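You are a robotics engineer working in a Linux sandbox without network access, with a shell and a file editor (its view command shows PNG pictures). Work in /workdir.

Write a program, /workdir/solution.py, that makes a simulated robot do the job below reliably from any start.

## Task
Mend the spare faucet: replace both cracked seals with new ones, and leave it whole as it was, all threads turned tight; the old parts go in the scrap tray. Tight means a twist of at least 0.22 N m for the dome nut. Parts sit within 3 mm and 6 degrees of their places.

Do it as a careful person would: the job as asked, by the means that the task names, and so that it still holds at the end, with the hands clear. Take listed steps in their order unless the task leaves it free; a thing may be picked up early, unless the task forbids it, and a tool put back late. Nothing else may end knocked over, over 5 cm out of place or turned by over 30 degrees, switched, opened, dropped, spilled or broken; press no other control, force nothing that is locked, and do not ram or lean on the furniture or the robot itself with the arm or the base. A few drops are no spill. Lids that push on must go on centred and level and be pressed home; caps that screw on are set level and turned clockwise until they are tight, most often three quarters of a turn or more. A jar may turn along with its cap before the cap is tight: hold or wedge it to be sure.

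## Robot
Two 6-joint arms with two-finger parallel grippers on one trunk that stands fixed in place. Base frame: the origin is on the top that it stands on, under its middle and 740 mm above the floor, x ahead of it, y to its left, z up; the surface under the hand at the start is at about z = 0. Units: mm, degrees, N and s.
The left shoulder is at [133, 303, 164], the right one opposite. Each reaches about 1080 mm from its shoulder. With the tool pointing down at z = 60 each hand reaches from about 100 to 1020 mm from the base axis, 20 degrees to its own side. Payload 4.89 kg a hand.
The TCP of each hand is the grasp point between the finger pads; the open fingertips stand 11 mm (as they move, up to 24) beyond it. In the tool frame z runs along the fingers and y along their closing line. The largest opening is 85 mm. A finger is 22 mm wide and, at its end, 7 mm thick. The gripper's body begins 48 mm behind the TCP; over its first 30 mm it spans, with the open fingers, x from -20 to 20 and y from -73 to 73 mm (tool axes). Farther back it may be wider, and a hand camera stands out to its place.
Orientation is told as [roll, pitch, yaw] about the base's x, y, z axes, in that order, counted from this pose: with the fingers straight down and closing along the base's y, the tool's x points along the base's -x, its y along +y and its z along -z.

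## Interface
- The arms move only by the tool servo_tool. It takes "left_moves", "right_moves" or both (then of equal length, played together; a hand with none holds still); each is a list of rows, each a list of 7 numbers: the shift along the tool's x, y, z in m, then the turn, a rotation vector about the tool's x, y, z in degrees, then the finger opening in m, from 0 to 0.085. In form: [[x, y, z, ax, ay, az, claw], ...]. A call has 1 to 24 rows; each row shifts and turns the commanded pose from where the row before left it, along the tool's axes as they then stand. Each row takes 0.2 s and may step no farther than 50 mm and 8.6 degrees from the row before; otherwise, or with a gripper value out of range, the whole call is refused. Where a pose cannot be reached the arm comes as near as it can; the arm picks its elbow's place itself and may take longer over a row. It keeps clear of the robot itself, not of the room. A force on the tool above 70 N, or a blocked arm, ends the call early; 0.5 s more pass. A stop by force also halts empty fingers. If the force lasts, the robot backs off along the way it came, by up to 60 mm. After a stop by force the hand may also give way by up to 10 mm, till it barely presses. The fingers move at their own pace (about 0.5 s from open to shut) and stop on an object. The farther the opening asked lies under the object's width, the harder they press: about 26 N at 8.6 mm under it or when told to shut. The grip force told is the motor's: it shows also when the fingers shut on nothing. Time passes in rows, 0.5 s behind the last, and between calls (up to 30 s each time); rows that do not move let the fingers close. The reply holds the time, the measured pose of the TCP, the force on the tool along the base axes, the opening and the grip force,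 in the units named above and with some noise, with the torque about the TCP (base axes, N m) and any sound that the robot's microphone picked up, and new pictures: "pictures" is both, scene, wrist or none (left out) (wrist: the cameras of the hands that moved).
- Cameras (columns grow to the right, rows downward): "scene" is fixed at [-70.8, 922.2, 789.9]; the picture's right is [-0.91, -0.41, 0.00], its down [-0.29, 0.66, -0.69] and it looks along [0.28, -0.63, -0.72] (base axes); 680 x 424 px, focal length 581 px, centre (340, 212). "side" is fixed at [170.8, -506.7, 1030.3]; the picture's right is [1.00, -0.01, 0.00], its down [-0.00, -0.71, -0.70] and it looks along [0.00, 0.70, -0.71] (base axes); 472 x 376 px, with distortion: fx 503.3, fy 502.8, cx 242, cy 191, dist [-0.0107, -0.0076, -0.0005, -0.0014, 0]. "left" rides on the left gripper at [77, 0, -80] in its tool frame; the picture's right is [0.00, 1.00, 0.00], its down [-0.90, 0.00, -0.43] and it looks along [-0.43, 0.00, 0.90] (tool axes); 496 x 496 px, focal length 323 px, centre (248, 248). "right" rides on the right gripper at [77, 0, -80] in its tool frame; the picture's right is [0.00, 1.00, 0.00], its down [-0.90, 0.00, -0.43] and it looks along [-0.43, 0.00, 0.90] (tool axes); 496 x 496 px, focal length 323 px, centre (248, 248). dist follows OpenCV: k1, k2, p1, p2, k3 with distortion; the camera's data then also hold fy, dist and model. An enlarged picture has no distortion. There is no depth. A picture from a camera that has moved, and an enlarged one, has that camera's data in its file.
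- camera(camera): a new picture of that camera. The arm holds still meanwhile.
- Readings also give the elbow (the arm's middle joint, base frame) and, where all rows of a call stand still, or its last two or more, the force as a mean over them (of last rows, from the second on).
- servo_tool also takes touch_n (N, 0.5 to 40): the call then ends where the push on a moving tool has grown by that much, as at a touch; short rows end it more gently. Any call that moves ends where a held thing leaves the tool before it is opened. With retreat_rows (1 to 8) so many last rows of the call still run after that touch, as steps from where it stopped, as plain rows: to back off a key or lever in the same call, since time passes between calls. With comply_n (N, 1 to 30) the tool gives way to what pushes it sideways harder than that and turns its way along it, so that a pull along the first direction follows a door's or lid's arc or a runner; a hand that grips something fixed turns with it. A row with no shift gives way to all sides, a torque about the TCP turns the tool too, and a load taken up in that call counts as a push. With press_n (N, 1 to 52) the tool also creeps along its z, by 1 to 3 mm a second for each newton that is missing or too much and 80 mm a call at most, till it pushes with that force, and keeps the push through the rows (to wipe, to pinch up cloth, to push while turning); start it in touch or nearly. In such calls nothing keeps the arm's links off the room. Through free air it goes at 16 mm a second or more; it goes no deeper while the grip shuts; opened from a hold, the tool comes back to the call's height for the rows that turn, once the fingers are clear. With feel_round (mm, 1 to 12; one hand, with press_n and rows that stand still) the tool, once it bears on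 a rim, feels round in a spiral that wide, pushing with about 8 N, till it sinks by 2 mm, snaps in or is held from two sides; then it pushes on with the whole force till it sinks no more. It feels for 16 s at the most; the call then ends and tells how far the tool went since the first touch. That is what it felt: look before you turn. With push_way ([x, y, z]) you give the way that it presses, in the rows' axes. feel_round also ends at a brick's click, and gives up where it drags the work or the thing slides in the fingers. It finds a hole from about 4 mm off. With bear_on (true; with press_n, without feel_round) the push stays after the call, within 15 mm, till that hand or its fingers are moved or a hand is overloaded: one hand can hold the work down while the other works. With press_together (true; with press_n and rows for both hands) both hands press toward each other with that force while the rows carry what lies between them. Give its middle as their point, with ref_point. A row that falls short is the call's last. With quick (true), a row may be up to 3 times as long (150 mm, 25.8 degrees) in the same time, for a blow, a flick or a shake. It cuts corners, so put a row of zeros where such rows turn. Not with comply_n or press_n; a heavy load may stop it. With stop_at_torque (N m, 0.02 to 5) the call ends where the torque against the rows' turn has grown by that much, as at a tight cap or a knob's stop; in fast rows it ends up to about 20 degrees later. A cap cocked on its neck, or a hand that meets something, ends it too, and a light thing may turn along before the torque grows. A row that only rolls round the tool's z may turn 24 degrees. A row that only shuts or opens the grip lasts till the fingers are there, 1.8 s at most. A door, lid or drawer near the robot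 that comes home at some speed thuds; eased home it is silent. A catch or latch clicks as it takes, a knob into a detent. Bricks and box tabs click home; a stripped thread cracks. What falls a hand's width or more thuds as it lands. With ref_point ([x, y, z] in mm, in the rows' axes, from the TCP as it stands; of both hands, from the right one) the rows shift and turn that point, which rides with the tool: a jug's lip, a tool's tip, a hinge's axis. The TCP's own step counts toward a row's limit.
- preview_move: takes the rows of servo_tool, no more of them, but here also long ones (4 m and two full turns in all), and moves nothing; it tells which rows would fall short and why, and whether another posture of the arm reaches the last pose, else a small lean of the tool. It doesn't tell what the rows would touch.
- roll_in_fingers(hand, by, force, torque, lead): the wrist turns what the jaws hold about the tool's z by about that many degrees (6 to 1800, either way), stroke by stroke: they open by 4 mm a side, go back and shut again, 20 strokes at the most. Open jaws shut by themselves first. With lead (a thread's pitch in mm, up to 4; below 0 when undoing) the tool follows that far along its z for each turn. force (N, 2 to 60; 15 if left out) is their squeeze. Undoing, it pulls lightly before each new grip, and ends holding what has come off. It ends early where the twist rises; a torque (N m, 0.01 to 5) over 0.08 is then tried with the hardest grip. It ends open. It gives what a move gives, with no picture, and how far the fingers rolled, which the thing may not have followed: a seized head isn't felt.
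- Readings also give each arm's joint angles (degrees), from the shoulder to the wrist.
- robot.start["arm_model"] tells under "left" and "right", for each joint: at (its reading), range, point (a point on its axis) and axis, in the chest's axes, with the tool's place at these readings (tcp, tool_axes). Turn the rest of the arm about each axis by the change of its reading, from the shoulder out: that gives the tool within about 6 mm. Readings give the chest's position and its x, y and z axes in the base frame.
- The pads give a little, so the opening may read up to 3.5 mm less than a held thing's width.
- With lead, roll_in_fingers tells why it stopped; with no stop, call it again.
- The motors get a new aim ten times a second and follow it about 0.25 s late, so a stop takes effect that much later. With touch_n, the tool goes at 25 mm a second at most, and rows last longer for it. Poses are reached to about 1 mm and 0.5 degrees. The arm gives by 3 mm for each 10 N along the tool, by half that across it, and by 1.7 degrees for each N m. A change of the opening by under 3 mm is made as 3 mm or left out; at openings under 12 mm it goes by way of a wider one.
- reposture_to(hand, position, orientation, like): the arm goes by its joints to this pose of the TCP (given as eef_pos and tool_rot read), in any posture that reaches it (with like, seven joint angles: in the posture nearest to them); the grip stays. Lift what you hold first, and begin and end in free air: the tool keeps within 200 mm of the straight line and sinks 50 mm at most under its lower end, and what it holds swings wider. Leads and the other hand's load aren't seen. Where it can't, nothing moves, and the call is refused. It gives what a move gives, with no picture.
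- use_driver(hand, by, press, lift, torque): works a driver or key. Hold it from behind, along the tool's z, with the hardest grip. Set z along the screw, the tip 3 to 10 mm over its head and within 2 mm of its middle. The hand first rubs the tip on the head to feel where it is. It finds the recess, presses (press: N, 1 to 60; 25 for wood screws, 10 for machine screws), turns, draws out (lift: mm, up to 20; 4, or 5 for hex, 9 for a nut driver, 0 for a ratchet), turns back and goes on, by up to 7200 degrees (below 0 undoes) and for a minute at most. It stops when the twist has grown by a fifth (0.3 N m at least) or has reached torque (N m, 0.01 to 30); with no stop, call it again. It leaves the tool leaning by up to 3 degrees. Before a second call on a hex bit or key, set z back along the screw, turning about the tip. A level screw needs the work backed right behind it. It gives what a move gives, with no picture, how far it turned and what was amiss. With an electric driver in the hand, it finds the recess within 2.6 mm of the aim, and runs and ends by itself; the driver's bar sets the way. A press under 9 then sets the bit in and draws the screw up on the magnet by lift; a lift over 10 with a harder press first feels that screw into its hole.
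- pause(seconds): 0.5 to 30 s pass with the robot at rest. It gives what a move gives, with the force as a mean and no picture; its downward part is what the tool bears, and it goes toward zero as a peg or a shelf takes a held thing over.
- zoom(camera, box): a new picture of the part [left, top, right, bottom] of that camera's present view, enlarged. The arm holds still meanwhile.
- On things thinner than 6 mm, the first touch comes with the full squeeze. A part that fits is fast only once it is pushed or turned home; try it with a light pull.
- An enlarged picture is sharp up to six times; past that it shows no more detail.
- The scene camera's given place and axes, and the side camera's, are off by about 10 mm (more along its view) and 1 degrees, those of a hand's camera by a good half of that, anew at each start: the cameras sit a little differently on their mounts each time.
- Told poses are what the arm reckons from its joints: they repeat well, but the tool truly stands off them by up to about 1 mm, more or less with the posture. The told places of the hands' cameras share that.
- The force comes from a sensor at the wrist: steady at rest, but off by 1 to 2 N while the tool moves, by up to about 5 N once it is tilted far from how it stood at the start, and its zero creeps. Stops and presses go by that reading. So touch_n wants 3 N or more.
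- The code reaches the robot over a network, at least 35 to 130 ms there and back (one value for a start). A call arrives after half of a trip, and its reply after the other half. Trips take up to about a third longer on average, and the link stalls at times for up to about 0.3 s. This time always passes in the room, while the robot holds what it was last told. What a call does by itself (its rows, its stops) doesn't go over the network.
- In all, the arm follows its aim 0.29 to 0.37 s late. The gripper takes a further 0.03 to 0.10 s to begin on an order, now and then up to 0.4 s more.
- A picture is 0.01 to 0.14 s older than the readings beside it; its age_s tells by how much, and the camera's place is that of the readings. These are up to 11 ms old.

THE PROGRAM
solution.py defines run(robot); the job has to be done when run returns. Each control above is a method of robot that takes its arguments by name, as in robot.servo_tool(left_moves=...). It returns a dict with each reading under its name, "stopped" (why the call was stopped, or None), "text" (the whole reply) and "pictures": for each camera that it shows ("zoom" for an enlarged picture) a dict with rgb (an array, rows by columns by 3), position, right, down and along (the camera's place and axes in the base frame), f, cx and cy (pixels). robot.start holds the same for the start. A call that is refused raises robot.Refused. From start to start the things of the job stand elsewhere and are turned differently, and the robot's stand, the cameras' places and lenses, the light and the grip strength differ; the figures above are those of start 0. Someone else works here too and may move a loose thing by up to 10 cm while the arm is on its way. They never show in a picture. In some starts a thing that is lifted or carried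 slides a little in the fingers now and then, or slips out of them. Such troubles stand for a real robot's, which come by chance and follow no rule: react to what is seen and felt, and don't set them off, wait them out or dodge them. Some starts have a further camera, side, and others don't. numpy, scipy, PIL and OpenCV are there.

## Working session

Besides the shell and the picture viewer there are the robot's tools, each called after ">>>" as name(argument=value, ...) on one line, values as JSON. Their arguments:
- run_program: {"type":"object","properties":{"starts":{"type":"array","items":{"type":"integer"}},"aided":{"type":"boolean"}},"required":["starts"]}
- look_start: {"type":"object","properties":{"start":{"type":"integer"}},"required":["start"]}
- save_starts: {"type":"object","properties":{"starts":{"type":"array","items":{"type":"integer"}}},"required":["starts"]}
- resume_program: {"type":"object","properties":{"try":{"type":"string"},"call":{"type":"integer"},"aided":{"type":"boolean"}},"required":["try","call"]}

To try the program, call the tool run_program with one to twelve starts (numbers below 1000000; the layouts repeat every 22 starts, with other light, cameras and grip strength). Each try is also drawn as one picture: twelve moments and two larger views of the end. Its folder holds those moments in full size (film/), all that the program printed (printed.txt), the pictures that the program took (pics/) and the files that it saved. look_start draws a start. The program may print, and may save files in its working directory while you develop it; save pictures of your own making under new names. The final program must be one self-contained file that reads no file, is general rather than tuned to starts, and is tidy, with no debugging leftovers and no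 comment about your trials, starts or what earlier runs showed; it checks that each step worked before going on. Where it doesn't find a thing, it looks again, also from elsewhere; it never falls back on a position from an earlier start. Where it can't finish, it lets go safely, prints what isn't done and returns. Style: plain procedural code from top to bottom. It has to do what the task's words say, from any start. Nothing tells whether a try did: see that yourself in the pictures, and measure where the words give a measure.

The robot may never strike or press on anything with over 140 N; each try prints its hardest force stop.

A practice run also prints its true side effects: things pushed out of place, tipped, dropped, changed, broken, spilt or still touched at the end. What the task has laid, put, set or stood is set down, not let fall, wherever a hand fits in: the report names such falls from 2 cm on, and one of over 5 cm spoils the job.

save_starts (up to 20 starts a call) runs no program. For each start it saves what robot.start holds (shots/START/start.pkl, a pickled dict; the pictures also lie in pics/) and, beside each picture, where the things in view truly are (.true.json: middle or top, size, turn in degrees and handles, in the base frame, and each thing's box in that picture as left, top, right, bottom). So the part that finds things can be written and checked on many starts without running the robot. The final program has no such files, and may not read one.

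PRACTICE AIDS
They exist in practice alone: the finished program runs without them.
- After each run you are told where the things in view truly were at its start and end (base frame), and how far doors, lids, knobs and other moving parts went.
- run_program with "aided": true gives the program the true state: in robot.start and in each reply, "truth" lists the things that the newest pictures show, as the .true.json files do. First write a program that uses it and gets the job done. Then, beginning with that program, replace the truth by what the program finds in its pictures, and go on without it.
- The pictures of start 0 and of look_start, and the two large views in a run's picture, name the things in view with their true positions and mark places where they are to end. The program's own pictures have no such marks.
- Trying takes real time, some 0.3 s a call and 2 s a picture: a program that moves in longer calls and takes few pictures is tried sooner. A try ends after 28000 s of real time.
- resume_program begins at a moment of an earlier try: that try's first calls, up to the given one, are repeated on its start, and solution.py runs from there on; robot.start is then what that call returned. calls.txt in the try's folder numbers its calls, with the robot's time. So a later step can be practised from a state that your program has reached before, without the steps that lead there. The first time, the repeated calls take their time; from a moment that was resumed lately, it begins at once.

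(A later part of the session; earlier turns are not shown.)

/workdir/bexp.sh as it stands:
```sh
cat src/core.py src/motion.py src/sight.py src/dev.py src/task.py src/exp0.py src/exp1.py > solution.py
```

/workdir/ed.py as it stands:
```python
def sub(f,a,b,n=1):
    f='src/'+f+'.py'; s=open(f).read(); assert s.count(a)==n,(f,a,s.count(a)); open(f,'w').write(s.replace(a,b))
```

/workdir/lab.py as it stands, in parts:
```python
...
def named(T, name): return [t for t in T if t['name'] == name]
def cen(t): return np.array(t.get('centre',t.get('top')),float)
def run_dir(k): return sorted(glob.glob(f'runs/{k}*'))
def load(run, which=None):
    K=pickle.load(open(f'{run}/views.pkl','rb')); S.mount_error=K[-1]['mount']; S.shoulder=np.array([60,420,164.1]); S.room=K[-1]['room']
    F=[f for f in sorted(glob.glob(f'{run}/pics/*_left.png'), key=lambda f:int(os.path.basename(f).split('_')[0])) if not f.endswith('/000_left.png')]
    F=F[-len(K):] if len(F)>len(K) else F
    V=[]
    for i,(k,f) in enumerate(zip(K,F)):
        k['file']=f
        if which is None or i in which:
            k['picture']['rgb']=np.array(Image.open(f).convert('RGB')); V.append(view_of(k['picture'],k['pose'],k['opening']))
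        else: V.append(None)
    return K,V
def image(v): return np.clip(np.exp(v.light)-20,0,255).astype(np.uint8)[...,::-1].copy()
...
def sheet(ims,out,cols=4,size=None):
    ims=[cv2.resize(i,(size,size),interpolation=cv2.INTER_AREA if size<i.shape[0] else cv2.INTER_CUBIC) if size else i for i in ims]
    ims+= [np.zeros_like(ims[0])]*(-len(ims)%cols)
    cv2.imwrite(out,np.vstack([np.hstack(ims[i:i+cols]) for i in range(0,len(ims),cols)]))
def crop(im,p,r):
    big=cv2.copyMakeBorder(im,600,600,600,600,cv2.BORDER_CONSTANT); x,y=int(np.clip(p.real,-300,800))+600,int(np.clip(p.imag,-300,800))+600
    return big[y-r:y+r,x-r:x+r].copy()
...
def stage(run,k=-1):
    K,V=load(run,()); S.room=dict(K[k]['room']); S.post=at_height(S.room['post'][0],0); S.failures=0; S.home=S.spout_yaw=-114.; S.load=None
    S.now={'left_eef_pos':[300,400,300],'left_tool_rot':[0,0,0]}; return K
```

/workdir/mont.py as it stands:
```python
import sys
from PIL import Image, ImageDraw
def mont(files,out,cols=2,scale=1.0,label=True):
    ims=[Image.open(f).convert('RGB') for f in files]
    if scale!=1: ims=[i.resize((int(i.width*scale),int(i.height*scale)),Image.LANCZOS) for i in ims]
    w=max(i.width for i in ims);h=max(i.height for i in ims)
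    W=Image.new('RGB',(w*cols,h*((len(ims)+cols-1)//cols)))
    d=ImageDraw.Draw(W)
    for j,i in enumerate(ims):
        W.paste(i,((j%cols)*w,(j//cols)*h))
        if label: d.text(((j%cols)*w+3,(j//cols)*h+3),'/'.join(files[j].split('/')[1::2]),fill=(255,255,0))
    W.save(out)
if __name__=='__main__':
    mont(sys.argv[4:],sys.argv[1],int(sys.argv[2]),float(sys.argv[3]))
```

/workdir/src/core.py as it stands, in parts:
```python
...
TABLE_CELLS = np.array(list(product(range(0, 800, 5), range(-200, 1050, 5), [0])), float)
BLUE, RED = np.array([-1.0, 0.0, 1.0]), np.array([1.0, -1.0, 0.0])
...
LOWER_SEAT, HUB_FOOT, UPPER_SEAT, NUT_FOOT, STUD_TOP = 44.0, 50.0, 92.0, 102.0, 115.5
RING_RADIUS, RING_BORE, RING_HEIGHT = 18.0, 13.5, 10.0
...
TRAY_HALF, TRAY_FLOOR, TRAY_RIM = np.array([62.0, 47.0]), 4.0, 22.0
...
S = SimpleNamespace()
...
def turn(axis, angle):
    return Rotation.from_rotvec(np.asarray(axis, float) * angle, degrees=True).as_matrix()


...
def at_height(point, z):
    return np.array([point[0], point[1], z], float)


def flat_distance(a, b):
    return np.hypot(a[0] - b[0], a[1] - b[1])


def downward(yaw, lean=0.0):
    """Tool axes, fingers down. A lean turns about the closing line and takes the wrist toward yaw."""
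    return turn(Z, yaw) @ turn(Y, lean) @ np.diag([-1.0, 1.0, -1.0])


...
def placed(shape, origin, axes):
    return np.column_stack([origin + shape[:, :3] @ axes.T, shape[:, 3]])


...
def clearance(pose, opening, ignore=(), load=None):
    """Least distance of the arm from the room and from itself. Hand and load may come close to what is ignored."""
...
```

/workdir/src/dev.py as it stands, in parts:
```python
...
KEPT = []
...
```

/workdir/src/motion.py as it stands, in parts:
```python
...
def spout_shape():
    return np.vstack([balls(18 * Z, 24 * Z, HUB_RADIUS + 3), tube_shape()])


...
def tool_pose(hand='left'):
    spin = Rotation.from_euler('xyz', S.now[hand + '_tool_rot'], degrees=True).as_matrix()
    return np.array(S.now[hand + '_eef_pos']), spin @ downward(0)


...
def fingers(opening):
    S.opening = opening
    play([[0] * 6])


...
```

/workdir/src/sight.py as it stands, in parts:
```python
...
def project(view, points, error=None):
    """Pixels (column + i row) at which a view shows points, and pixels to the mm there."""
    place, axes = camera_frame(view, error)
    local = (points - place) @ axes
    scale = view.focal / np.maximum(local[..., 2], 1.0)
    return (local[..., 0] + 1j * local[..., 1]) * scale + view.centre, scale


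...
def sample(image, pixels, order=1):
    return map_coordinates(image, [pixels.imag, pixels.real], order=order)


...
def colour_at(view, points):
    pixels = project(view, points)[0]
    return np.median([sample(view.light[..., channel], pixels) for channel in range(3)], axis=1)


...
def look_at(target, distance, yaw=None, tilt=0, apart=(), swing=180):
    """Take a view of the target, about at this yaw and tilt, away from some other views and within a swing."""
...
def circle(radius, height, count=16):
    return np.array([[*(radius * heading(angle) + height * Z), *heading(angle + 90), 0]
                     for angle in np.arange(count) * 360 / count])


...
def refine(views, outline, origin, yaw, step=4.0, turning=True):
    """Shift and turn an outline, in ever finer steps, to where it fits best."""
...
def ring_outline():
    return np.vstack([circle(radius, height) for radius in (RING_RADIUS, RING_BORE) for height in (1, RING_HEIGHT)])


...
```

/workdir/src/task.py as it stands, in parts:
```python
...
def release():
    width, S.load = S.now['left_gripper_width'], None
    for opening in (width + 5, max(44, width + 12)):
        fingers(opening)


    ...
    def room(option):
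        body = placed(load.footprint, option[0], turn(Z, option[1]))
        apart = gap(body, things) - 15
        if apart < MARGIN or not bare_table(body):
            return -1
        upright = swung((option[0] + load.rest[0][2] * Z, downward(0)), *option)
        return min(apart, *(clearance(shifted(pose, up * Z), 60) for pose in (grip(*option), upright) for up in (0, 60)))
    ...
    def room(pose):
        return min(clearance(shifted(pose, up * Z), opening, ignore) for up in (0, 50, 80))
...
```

```bash
cd /workdir && for r in 4 5 6; do echo start $r; grep '^#' runs/056_start$r/trace.txt | grep 'old seal\|in tray\|TROUBLE\|== check\|== scrap\|located tray\|# view' | sed 's/\.00//g; s/, /,/g' | awk '/# view/{v=$3;next} {print v, $0}' | cut -c1-150 | tail -n +4 | awk '/located tray/{print $1,$5,$6,$7;next} {print}' | head -36; done
```

```text
start 4
18 [218.7,294.2,0.0] 75.92 0.77
18 #   sight old seal [[[179,256],0,0.21,True,False],[[235,244],0,0.20,True,False],[[199,345],0,0.17,True,False]]
18 # in tray []
18 # == scrap it 0 334.60
21 [219.2,294.6,0.0] 75.64 0.69
21 #   sight old seal [[[218,270],0,0.52,True,False],[[238,245],0,0.25,True,False],[[179,260],0,0.21,True,False]]
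21 # in tray [[217.7,270.2,0.0]]
24 [219.4,294.0,0.0] 75.98 0.72
24 #   sight old seal [[[220,272],0,0.53,False,False],[[180,258],0,0.22,True,False],[[235,244],0,0.22,False,False]]
24 # in tray []
24 # TROUBLE the old seal did not come to rest [221.6,266.7,83.7]
24 # park old seal [445.0,848.7,0.0] -60
24 # == scrap it 0 461.50
27 [219.2,294.2,0.0] 75.91 0.70
27 #   sight old seal [[[220,272],0,0.49,True,False],[[180,257],0,0.24,True,False],[[203,344],0,0.15,True,False]]
27 # in tray [[220.0,271.6,0.0]]
28 #   sight old seal [[[447,852],0,0.60,False,False],[[506,776],0,0.28,False,True],[[505,766],0,0.24,False,True]]
29 #   sight old seal [[[445,848],0,0.53,True,False],[[419,679],0,0.52,False,True],[[428,708],0,0.28,False,True]]
31 #   sight old seal [[[445,848],0,0.56,True,False]]
31 # located old seal [445.3,848.2,0.0] 0 0.56 [TRUE,[446,849,5],-135,0]
32 # again old seal [-0.1,0.0,0.0] 0.49 1
35 [218.6,292.0,0.0] 75.93 0.68
35 #   sight old seal [[[230,313],0,0.55,True,False],[[217,267],0,0.52,True,False],[[238,243],0,0.26,True,False]]
35 # in tray [[229.7,312.8,0.0],[216.8,266.6,0.0]]
51 # == check the scrap tray 0 945.20
54 [218.4,292.3,0.0] 76.29 0.65
54 #   sight old seal [[[217,266],0,0.62,True,False],[[229,313],0,0.52,False,False],[[202,337],0,0.19,False,False]]
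54 # in tray [[216.7,266.1,0.0]]
55 #   sight old seal [[[231,313],0,0.61,True,False],[[217,266],0,0.54,True,False],[[259,329],0,0.43,True,False]]
56 #   sight old seal [[[217,267],0,0.58,False,False],[[231,314],0,0.52,False,False],[[255,369],0,0.36,False,True]]
57 #   sight old seal [[[219,267],0,0.60,True,False],[[232,313],0,0.48,True,False],[[255,370],0,0.34,True,True]]
58 #   sight old seal [[[589,466],0,0.54,False,False],[[571,505],0,0.41,False,False],[[570,349],0,0.32,False,False]]
59 #   sight old seal [[[229,313],0,0.62,True,False],[[255,369],0,0.30,True,True],[[260,328],0,0.29,True,False]]
60 #   sight old seal [[[220,266],0,0.68,True,False],[[233,313],0,0.68,True,False],[[179,250],0,0.29,True,False]]
61 #   sight old seal [[[218,269],0,0.68,True,False],[[231,315],0,0.64,True,False],[[237,241],0,0.33,False,False]]
62 #   sight old seal [[[228,315],0,0.29,True,False],[[267,100],0,0.26,True,False],[[512,265],0,0.25,False,True]]
start 5
18 [301.9,251.3,0.0] 47.84 0.81
18 #   sight old seal [[[294,198],0,0.35,True,False],[[246,239],0,0.24,True,False],[[354,264],0,0.18,True,False]]
18 # in tray [[294.2,198.3,0.0]]
18 # == scrap it 0 341.10
21 [301.7,251.8,0.0] 48.10 0.80
21 #   sight old seal [[[325,263],0,0.64,True,False],[[295,200],0,0.30,False,False],[[311,302],0,0.26,False,False]]
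21 # in tray [[325.1,263.0,0.0]]
24 [301.5,251.8,0.0] 48.21 0.79
24 #   sight old seal [[[325,263],0,0.62,True,False],[[295,200],0,0.29,False,False],[[248,236],0,0.27,True,False]]
24 # in tray [[324.6,262.6,0.0]]
24 # == scrap it 0 419.60
27 [301.5,251.8,0.0] 47.80 0.79
27 #   sight old seal [[[292,229],0,0.66,False,False],[[325,264],0,0.61,True,False],[[294,199],0,0.29,True,False]]
27 # in tray [[325.4,263.9,0.0]]
28 #   sight old seal [[[99,156],0,0.82,False,False],[[291,230],0,0.69,True,False],[[325,265],0,0.66,True,False]]
29 #   sight old seal [[[99,157],0,0.86,False,False],[[292,230],0,0.66,True,False],[[57,274],0,0.61,False,False]]
30 #   sight old seal [[[99,157],0,0.78,False,False],[[290,231],0,0.65,True,False],[[323,267],0,0.64,True,False]]
31 #   sight old seal [[[290,230],0,0.65,True,False],[[326,266],0,0.64,False,False],[[703,412],0,0.42,False,False]]
32 #   sight old seal [[[291,229],0,0.60,True,False],[[235,529],0,0.58,False,True],[[324,263],0,0.49,True,False]]
33 #   sight old seal [[[294,229],0,0.74,True,False],[[57,273],0,0.73,False,False],[[327,264],0,0.70,True,False]]
34 #   sight old seal [[[255,407],0,0.45,False,True],[[515,754],0,0.44,False,False],[[253,481],0,0.41,False,True]]
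35 #   sight old seal [[[288,499],0,0.52,True,True],[[284,630],0,0.30,False,True],[[278,339],0,0.29,False,False]]
36 #   sight old seal [[[290,228],0,0.64,False,False],[[323,263],0,0.64,True,False],[[723,394],0,0.50,False,False]]
37 #   sight old seal [[[321,263],0,0.65,True,False],[[287,228],0,0.65,True,False],[[352,262],0,0.25,True,False]]
38 #   sight old seal [[[99,156],0,0.82,False,False],[[58,274],0,0.76,False,False],[[290,230],0,0.59,True,False]]
39 #   sight old seal [[[99,157],0,0.83,False,False],[[292,232],0,0.76,True,False],[[404,-265],0,0.40,False,False]]
39 #   sight old seal [[[247,-242],0,0.36,True,False],[[247,-242],0,0.36,True,False],[[247,-242],0,0.36,True,False]]
39 # located old seal [246.9,-241.7,0.0] 0 0.36 [TRUE,[291,230,9],-75,0]
40 # again old seal [12.6,-4.7,0.0] 0.15 1
40 # TROUBLE the old seal is no longer where it was [246.7,-241.8,98.1]
40 # == scrap it 1 480.40
43 [300.7,251.7,0.0] 47.53 0.76
43 #   sight old seal [[[290,229],0,0.75,True,False],[[324,264],0,0.65,True,False],[[355,266],0,0.36,True,False]]
43 # in tray [[289.9,229.0,0.0],[324.1,264.4,0.0],[354.8,266.0,0.0]]
63 # == check the scrap tray 0 932.20
66 [301.2,251.9,0.0] 48.18 0.70
start 6
18 [315.2,301.9,0.0] 166.91 0.82
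18 #   sight old seal [[[350,262],0,0.27,True,False],[[350,262],0,0.27,True,False],[[265,289],0,0.24,False,False]]
18 # in tray []
18 # == scrap it 0 288.70
21 [315.8,304.5,0.0] 167.01 0.74
21 #   sight old seal [[[337,290],0,0.70,True,False],[[275,344],0,0.26,True,False],[[263,289],0,0.18,True,False]]
21 # in tray [[336.7,289.5,0.0]]
24 [315.6,302.4,0.0] 166.44 0.78
24 #   sight old seal [[[338,290],0,0.68,True,False],[[266,282],0,0.33,False,False],[[364,309],0,0.20,False,False]]
24 # in tray [[337.8,290.1,0.0]]
24 # == scrap it 0 363.90
27 [315.7,301.4,0.0] 167.01 0.79
27 #   sight old seal [[[338,290],0,0.67,False,False],[[294,303],0,0.67,True,False],[[263,283],0,0.31,True,False]]
27 # in tray [[294.0,303.3,0.0],[262.8,282.6,0.0]]
43 # == check the scrap tray 0 777.50
46 [316.6,301.4,0.0] 167.16 0.76
46 #   sight old seal [[[294,304],0,0.66,True,False],[[338,291],0,0.63,False,False],[[261,282],0,0.29,True,False]]
46 # in tray [[293.7,304.1,0.0]]
47 #   sight old seal [[[293,303],0,0.74,True,False],[[337,290],0,0.68,True,False],[[489,214],0,0.47,True,True]]
48 #   sight old seal [[[338,292],0,0.78,True,False],[[295,305],0,0.77,True,False],[[491,235],0,0.41,True,True]]
49 #   sight old seal [[[293,304],0,0.60,False,False],[[336,292],0,0.59,True,False],[[501,484],0,0.41,False,True]]
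50 #   sight old seal [[[335,290],0,0.66,True,False],[[291,304],0,0.64,False,False],[[264,285],0,0.34,False,False]]
51 #   sight old seal [[[292,300],0,0.63,True,False],[[335,287],0,0.61,True,False],[[241,620],0,0.33,False,True]]
52 #   sight old seal [[[338,289],0,0.71,True,False],[[252,516],0,0.33,False,True],[[196,481],0,0.31,False,True]]
53 #   sight old seal [[[259,541],0,0.27,False,True],[[234,200],0,0.27,False,False],[[282,530],0,0.24,False,True]]
54 #   sight old seal [[[338,294],0,0.70,True,False],[[294,307],0,0.65,True,False],[[260,287],0,0.34,True,False]]
56 #   sight old seal [[[264,283],0,0.35,False,False],[[264,283],0,0.35,False,False]]
57 #   sight old seal [[[336,292],0,0.72,True,False],[[292,304],0,0.68,True,False],[[231,-144],0,0.41,True,False]]
59 #   sight old seal [[[238,-121],0,0.46,False,False],[[234,-146],0,0.14,False,False],[[234,-146],0,0.14,False,False]]
61 #   sight old seal [[[314,-69],0,0.27,True,False],[[314,-69],0,0.27,True,False]]
63 #   sight old seal [[[241,-112],0,0.37,True,False]]
63 # located old seal [240.9,-111.9,0.0] 0 0.37 [TRUE,[336,290,9],-59,0]
64 # again old seal [-2.8,-10.8,0.0] 0.34 1
64 # TROUBLE the old seal slipped out of the fingers [240.7,-112.2,24.1]
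64 # == check the scrap tray 1 849.40
67 [316.2,303.8,0.0] 166.80 0.86
```

```bash
cd /workdir && cat > t7.py <<'EOF'
exec(open('lab.py').read())
import collections
R=collections.defaultdict(list); ims=collections.defaultdict(list)
for run in run_dir('055')+run_dir('056'):
    K,V=load(run)
    for i,(k,v) in enumerate(zip(K,V)):
        grey=np.median(v.light,axis=(0,1))
        for name in ('seal','cracked seal'):
            for t in named(k['truth'],name):
                c=cen(t)
                if c[2]<12 and np.linalg.norm(v.place-c)<450 and sample(v.free,project(v,c+circle(20,0)[:,:3])[0]).min()>0.9:
                    f=refine([v],ring_outline(),at_height(c,0),0,turning=False)
                    px=project(v,f.origin+np.vstack([circle(15.7,h,24)[:,:3] for h in (5,10)]))[0]
                    col=np.array([sample(v.light[...,ch],px) for ch in range(3)])-grey[:,None]
                    key=(name,c[2]>7)
                    R[key].append([f.score,np.median(col[0]),np.median(col[1]),np.median(col[0]-col[2]),np.median(col[1]-col[2]),np.quantile(col[1]-col[2],0.75),flat_distance(f.origin,c)])
                    ims[key].append((np.median(col[0]-col[2]),crop(image(v),project(v,c)[0],40)))
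np.set_printoptions(precision=2)
for k,a in R.items():
    print(k,len(a)); print(np.percentile(a,[0,2,50,98,100],axis=0))
L=[]
for k in ims:
    s=sorted(ims[k],key=lambda x:x[0]); L+=[x[1] for x in (s[:5]+s[-5:])]
sheet(L,'o.png',10,120)
EOF
python t7.py
```

```text
('seal', np.False_) 127
[[ 0.41 -1.41 -1.37 -0.3  -0.14 -0.1   0.07]
 [ 0.53 -1.37 -1.31 -0.24 -0.11 -0.1   0.14]
 [ 0.78 -0.74 -0.7  -0.1  -0.05 -0.04  0.73]
 [ 0.89 -0.4  -0.3  -0.01 -0.    0.01  5.21]
 [ 0.91 -0.28 -0.25  0.04  0.02  0.04  6.74]]
('cracked seal', np.True_) 202
[[ 0.47 -0.57 -0.79  0.35  0.16  0.18  0.14]
 [ 0.47 -0.49 -0.74  0.37  0.17  0.2   0.4 ]
 [ 0.63  0.13 -0.11  0.46  0.24  0.26  1.54]
 [ 0.82  0.54  0.32  0.56  0.3   0.32  4.73]
 [ 0.87  0.64  0.39  0.62  0.32  0.34  6.51]]
('cracked seal', np.False_) 5
[[ 0.46 -0.35 -0.41  0.12  0.06  0.17  1.07]
 [ 0.46 -0.35 -0.41  0.13  0.06  0.17  1.07]
 [ 0.53 -0.17 -0.31  0.41  0.2   0.21  1.45]
 [ 0.6   0.17 -0.03  0.53  0.27  0.29  4.21]
 [ 0.6   0.18 -0.02  0.54  0.27  0.29  4.29]]
```

View /workdir/o.png

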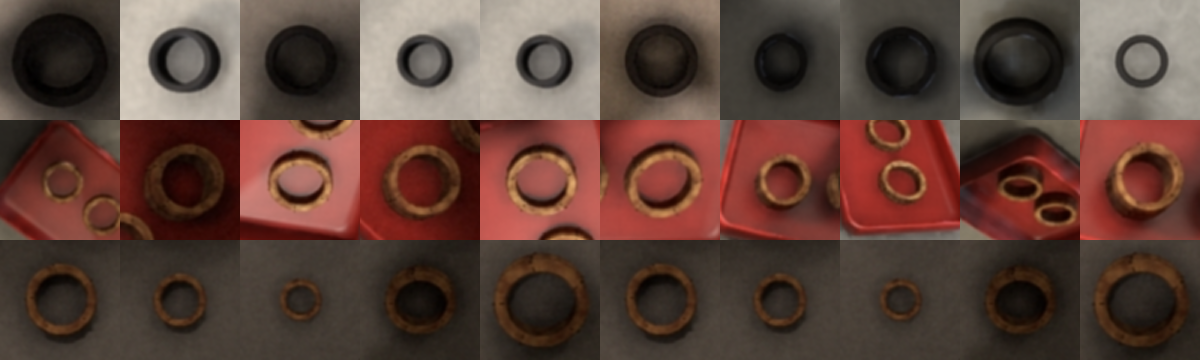

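```bash
cd /workdir && python - <<'EOF'
from ed import sub
sub('sight','''    shade = (colour_at(view, origin + circle((RING_RADIUS + RING_BORE) / 2, RING_HEIGHT)[:, :3])
             - colour_at(view, origin + circle(RING_RADIUS + 12, 0)[:, :3]))
    black = shade[0] < -0.62 and shade @ BLUE > -0.25
    brown = not black and np.ptp(shade) > 0.25
    return {'new seal': black, 'old seal': brown, 'nut': not black and not brown, 'spout': True}[name]
''','''    wall = tints(view, origin + np.vstack([circle((RING_RADIUS + RING_BORE) / 2, height, 24) for height in (5, 10)])[:, :3])
    brown = np.quantile(wall @ YELLOW, 0.75) > 0.11
    black = not brown and np.median(wall) - np.median(tints(view, origin + circle(RING_RADIUS + 12, 0)[:, :3])) < -0.45
    return {'new seal': black, 'old seal': brown, 'nut': not black and not brown, 'spout': True}[name]
''')
sub('sight','''        redness = view.light @ RED
        inside = sample(redness, project(view, origin + circle(40, TRAY_FLOOR)[:, :3])[0])
        return np.quantile(inside, 0.7) - np.median(redness) > 0.35
''','''        return np.quantile(tints(view, origin + circle(40, TRAY_FLOOR)[:, :3]) @ RED, 0.7) > 0.35
''')
sub('sight','''def colour_at(view, points):
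    pixels = project(view, points)[0]
    return np.median([sample(view.light[..., channel], pixels) for channel in range(3)], axis=1)
''','''def tints(view, points):
    """The log colours at these points, counted from the grey of the table."""
    pixels = project(view, points)[0]
    return np.column_stack([sample(view.light[..., channel], pixels) for channel in range(3)]) - view.grey
''')
sub('sight','''    slope = np.gradient''','''    view.grey = np.median(view.light[view.free > 0], axis=0)
    slope = np.gradient''')
sub('core','BLUE, RED = np.array([-1.0, 0.0, 1.0]), np.array([1.0, -1.0, 0.0])','BLUE, RED, YELLOW = np.array([[-1.0, 0.0, 1.0], [1.0, -1.0, 0.0], [0.0, 1.0, -1.0]])')
sub('core','TIGHTEN_TO = 0.4','TIGHTEN_TO = 0.3')
EOF
cat > src/exp0.py <<'EOF'


def resume(robot, run, k=-1):
    K = pickle.load(open('/workdir/' + run + '/views.pkl', 'rb'))
    S.robot, S.now, S.load, S.room = robot, robot.start, None, dict(K[k]['room'])
    S.opening = robot.start['left_gripper_width']; S.places = defaultdict(list); S.views = []; S.failures = 0
    S.mount_error = K[k]['mount']; S.bare = np.ones(len(TABLE_CELLS), bool) & (TABLE_CELLS[:, 0] < 650) & (TABLE_CELLS[:, 1] < 880)
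    S.shoulder = np.array([60, 420, 164.1]); S.post = at_height(S.room['post'][0], 0)
    S.aim = tool_pose(); S.home = -114.

def thing(name, near=None):
    T = named(S.robot.camera(camera='left')['truth'], name)
    if near is not None: T = sorted(T, key=lambda t: np.linalg.norm(np.subtract(t['centre'], near)))
    return T[0] if T else None
EOF
cat > src/exp1.py <<'EOF'
def run(robot):
    resume(robot, 'runs/056_start0'); S.room.pop('spout', None); fingers(54)
    p = np.array([425., 695, 17])
    for yaw, tilt, d in ((0, 0, 340), (60, 0, 250), (150, -15, 250), (-60, 15, 250)):
        look_at(p, d, yaw, tilt)
    print(named(KEPT[-1]['truth'], 'swivel spout'))
EOF
sh bexp.sh; tail -2 runs/056_start0/calls.txt
```

```text
505 918.7 s servo_tool
506 919.8 s servo_tool
```

>>> resume_program(try="056_start0", call=506, aided=true)

```text
start 0: the program ran to its end; ended at 940 s after 10 calls; force stops 0; side effects: none; picture: runs/057_start0/film.png
truly, at the start (base frame, mm): seal middle [78.0, 102.0, 5.0], turned 112.0 degrees; swivel spout middle [226.0, 455.0, 89.0], turned -114.0 degrees; seal middle [356.0, 307.0, 5.0], turned 36.0 degrees; dome nut middle [255.0, 520.0, 115.0], turned -90.0 degrees; cracked seal middle [255.0, 520.0, 97.0], turned -90.0 degrees; fix scrap top [138.0, 256.0, 4.0], turned -43.0 degrees; spares block middle [250.0, 45.0, 10.0], turned -90.0 degrees; leaflet middle [577.0, 265.0, 133.0], turned -99.0 degrees; vent cap middle [315.0, -175.0, 8.0], turned -90.0 degrees; seedling pot middle [240.0, -215.0, 24.0], turned -90.0 degrees; seedling pot middle [313.0, -255.0, 24.0], turned -90.0 degrees
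truly, at the end (base frame, mm): seal middle [78.0, 102.0, 5.0], turned 112.0 degrees; swivel spout middle [425.0, 695.0, 17.0], turned -30.0 degrees; seal middle [255.0, 520.0, 49.0], turned -17.0 degrees; dome nut middle [426.0, 618.0, 14.0], turned 40.0 degrees; cracked seal middle [159.0, 245.0, 9.0], turned -15.0 degrees; fix scrap top [139.0, 256.0, 4.0], turned -43.0 degrees; leaflet middle [577.0, 265.0, 133.0], turned -99.0 degrees; seedling pot middle [313.0, -335.0, 24.0], turned -90.0 degrees; seedling pot middle [313.0, -255.0, 24.0], turned -90.0 degrees; pot deck middle [435.0, -325.0, 13.0], turned -90.0 degrees; seedling pot middle [240.0, -375.0, 24.0], turned -90.0 degrees; seedling pot middle [240.0, -295.0, 24.0], turned -90.0 degrees; leaflet middle [630.0, -500.0, 133.0], turned -90.0 degrees
[{'name': 'swivel spout', 'centre': [425.0, 695.0, 17.0], 'size': [188.0, 46.0, 78.0], 'yaw': -30.0, 'tilt': 94, 'foot_top_z': [-14.0, 47.0]}]
```

```bash
cd /workdir && python mont.py o.png 4 0.7 $(ls runs/057_start0/pics/*_left.png | tail -4); ls runs/057_start0/pics | tail -8 | tr '\n' ' '
```

```text
564_left.json 564_left.png 566_left.json 566_left.png 568_left.json 568_left.png 571_left.json 571_left.png 
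```

View /workdir/o.png

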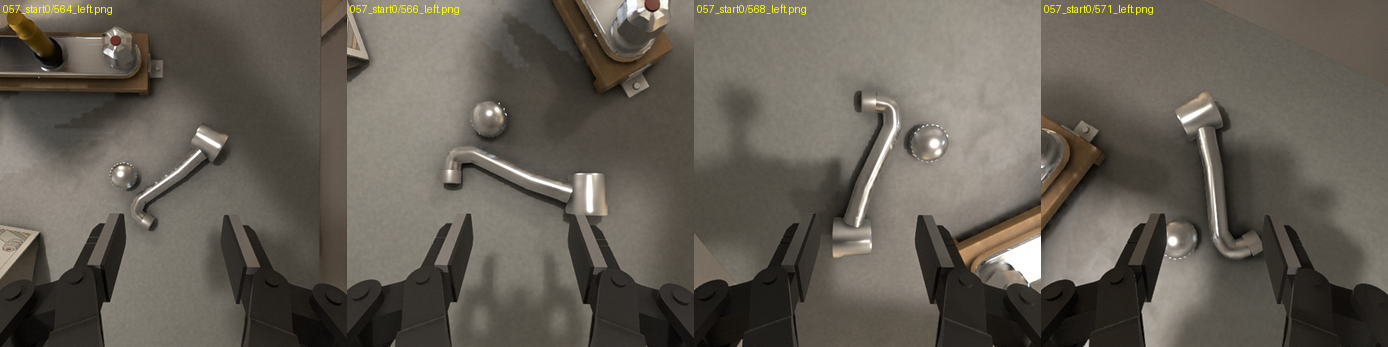

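```bash
cd /workdir && cat > t6.py <<'EOF'
exec(open('lab.py').read())
def grip(frame, tilt=0, flip=0, lean=23, reach=9, point=np.array([50.,0,32])):
    tool = frame[1] @ turn(Y, -23) @ turn(X, tilt) @ turn(Y, lean) @ downward(flip)
    return frame[0] + frame[1] @ point - reach * tool[:, 2], tool
for run in ('056_start3','056_start4','056_start1'):
  stage('runs/'+run,14); del S.room['spout']; print(run)
  for lean,flip in product((23,11,0),(0,180)):
    out=[]
    for yaw in range(-102,-35,6):
        r=[]
        for up in (0,45,90):
            fr=at_height(S.post, HUB_FOOT + up),turn(Z,yaw); g=grip(fr,0,flip,lean)
            shape=placed(placed(spout_shape(),*fr),-g[1].T@g[0],g[1].T)
            r.append(clearance(g,40,('post','faucet'),shape))
        out.append(round(min(r)))
    print(lean,flip,out)
EOF
python t6.py
```

```text
056_start3
23 0 [-57, -42, -26, -22, -15, -10, -4, 3, 3, -7, -13, -16]
23 180 [-57, -43, -29, -22, -15, -10, -4, 3, 3, -7, -13, -16]
11 0 [-70, -58, -44, -29, -14, 1, 13, 13, 3, -7, -13, -16]
11 180 [-70, -58, -44, -29, -16, -7, 4, 13, 3, -7, -13, -16]
0 0 [-100, -65, -52, -39, -26, -14, -7, -12, -15, -18, -19, -20]
0 180 [-76, -65, -52, -39, -26, -16, -11, -12, -15, -18, -19, -20]
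056_start4
23 0 [-59, -44, -27, -23, -16, -11, -5, 2, 8, -3, -12, -19]
23 180 [-59, -45, -32, -23, -16, -11, -5, 2, 8, -3, -12, -19]
11 0 [-71, -60, -46, -31, -16, -1, 11, 12, 11, -3, -12, -19]
11 180 [-71, -60, -46, -31, -18, -8, 2, 12, 11, -3, -12, -19]
0 0 [-100, -67, -54, -41, -28, -16, -8, -13, -17, -19, -21, -22]
0 180 [-77, -67, -54, -41, -28, -17, -12, -13, -17, -19, -21, -22]
056_start1
23 0 [-100, 2, 11, 22, 36, 52, 69, 78, 66, 55, 45, 36]
23 180 [-3, 2, 11, 22, 34, 47, 61, 75, 66, 55, 45, 36]
11 0 [-100, -100, 0, 8, 19, 32, 47, 62, 66, 55, 45, 36]
11 180 [-6, -5, 0, 8, 19, 32, 47, 61, 66, 55, 45, 36]
0 0 [-100, -100, -7, -1, 8, 20, 33, 47, 61, 55, 45, 36]
0 180 [-7, -9, -7, -1, 8, 20, 33, 47, 61, 55, 45, 36]
```

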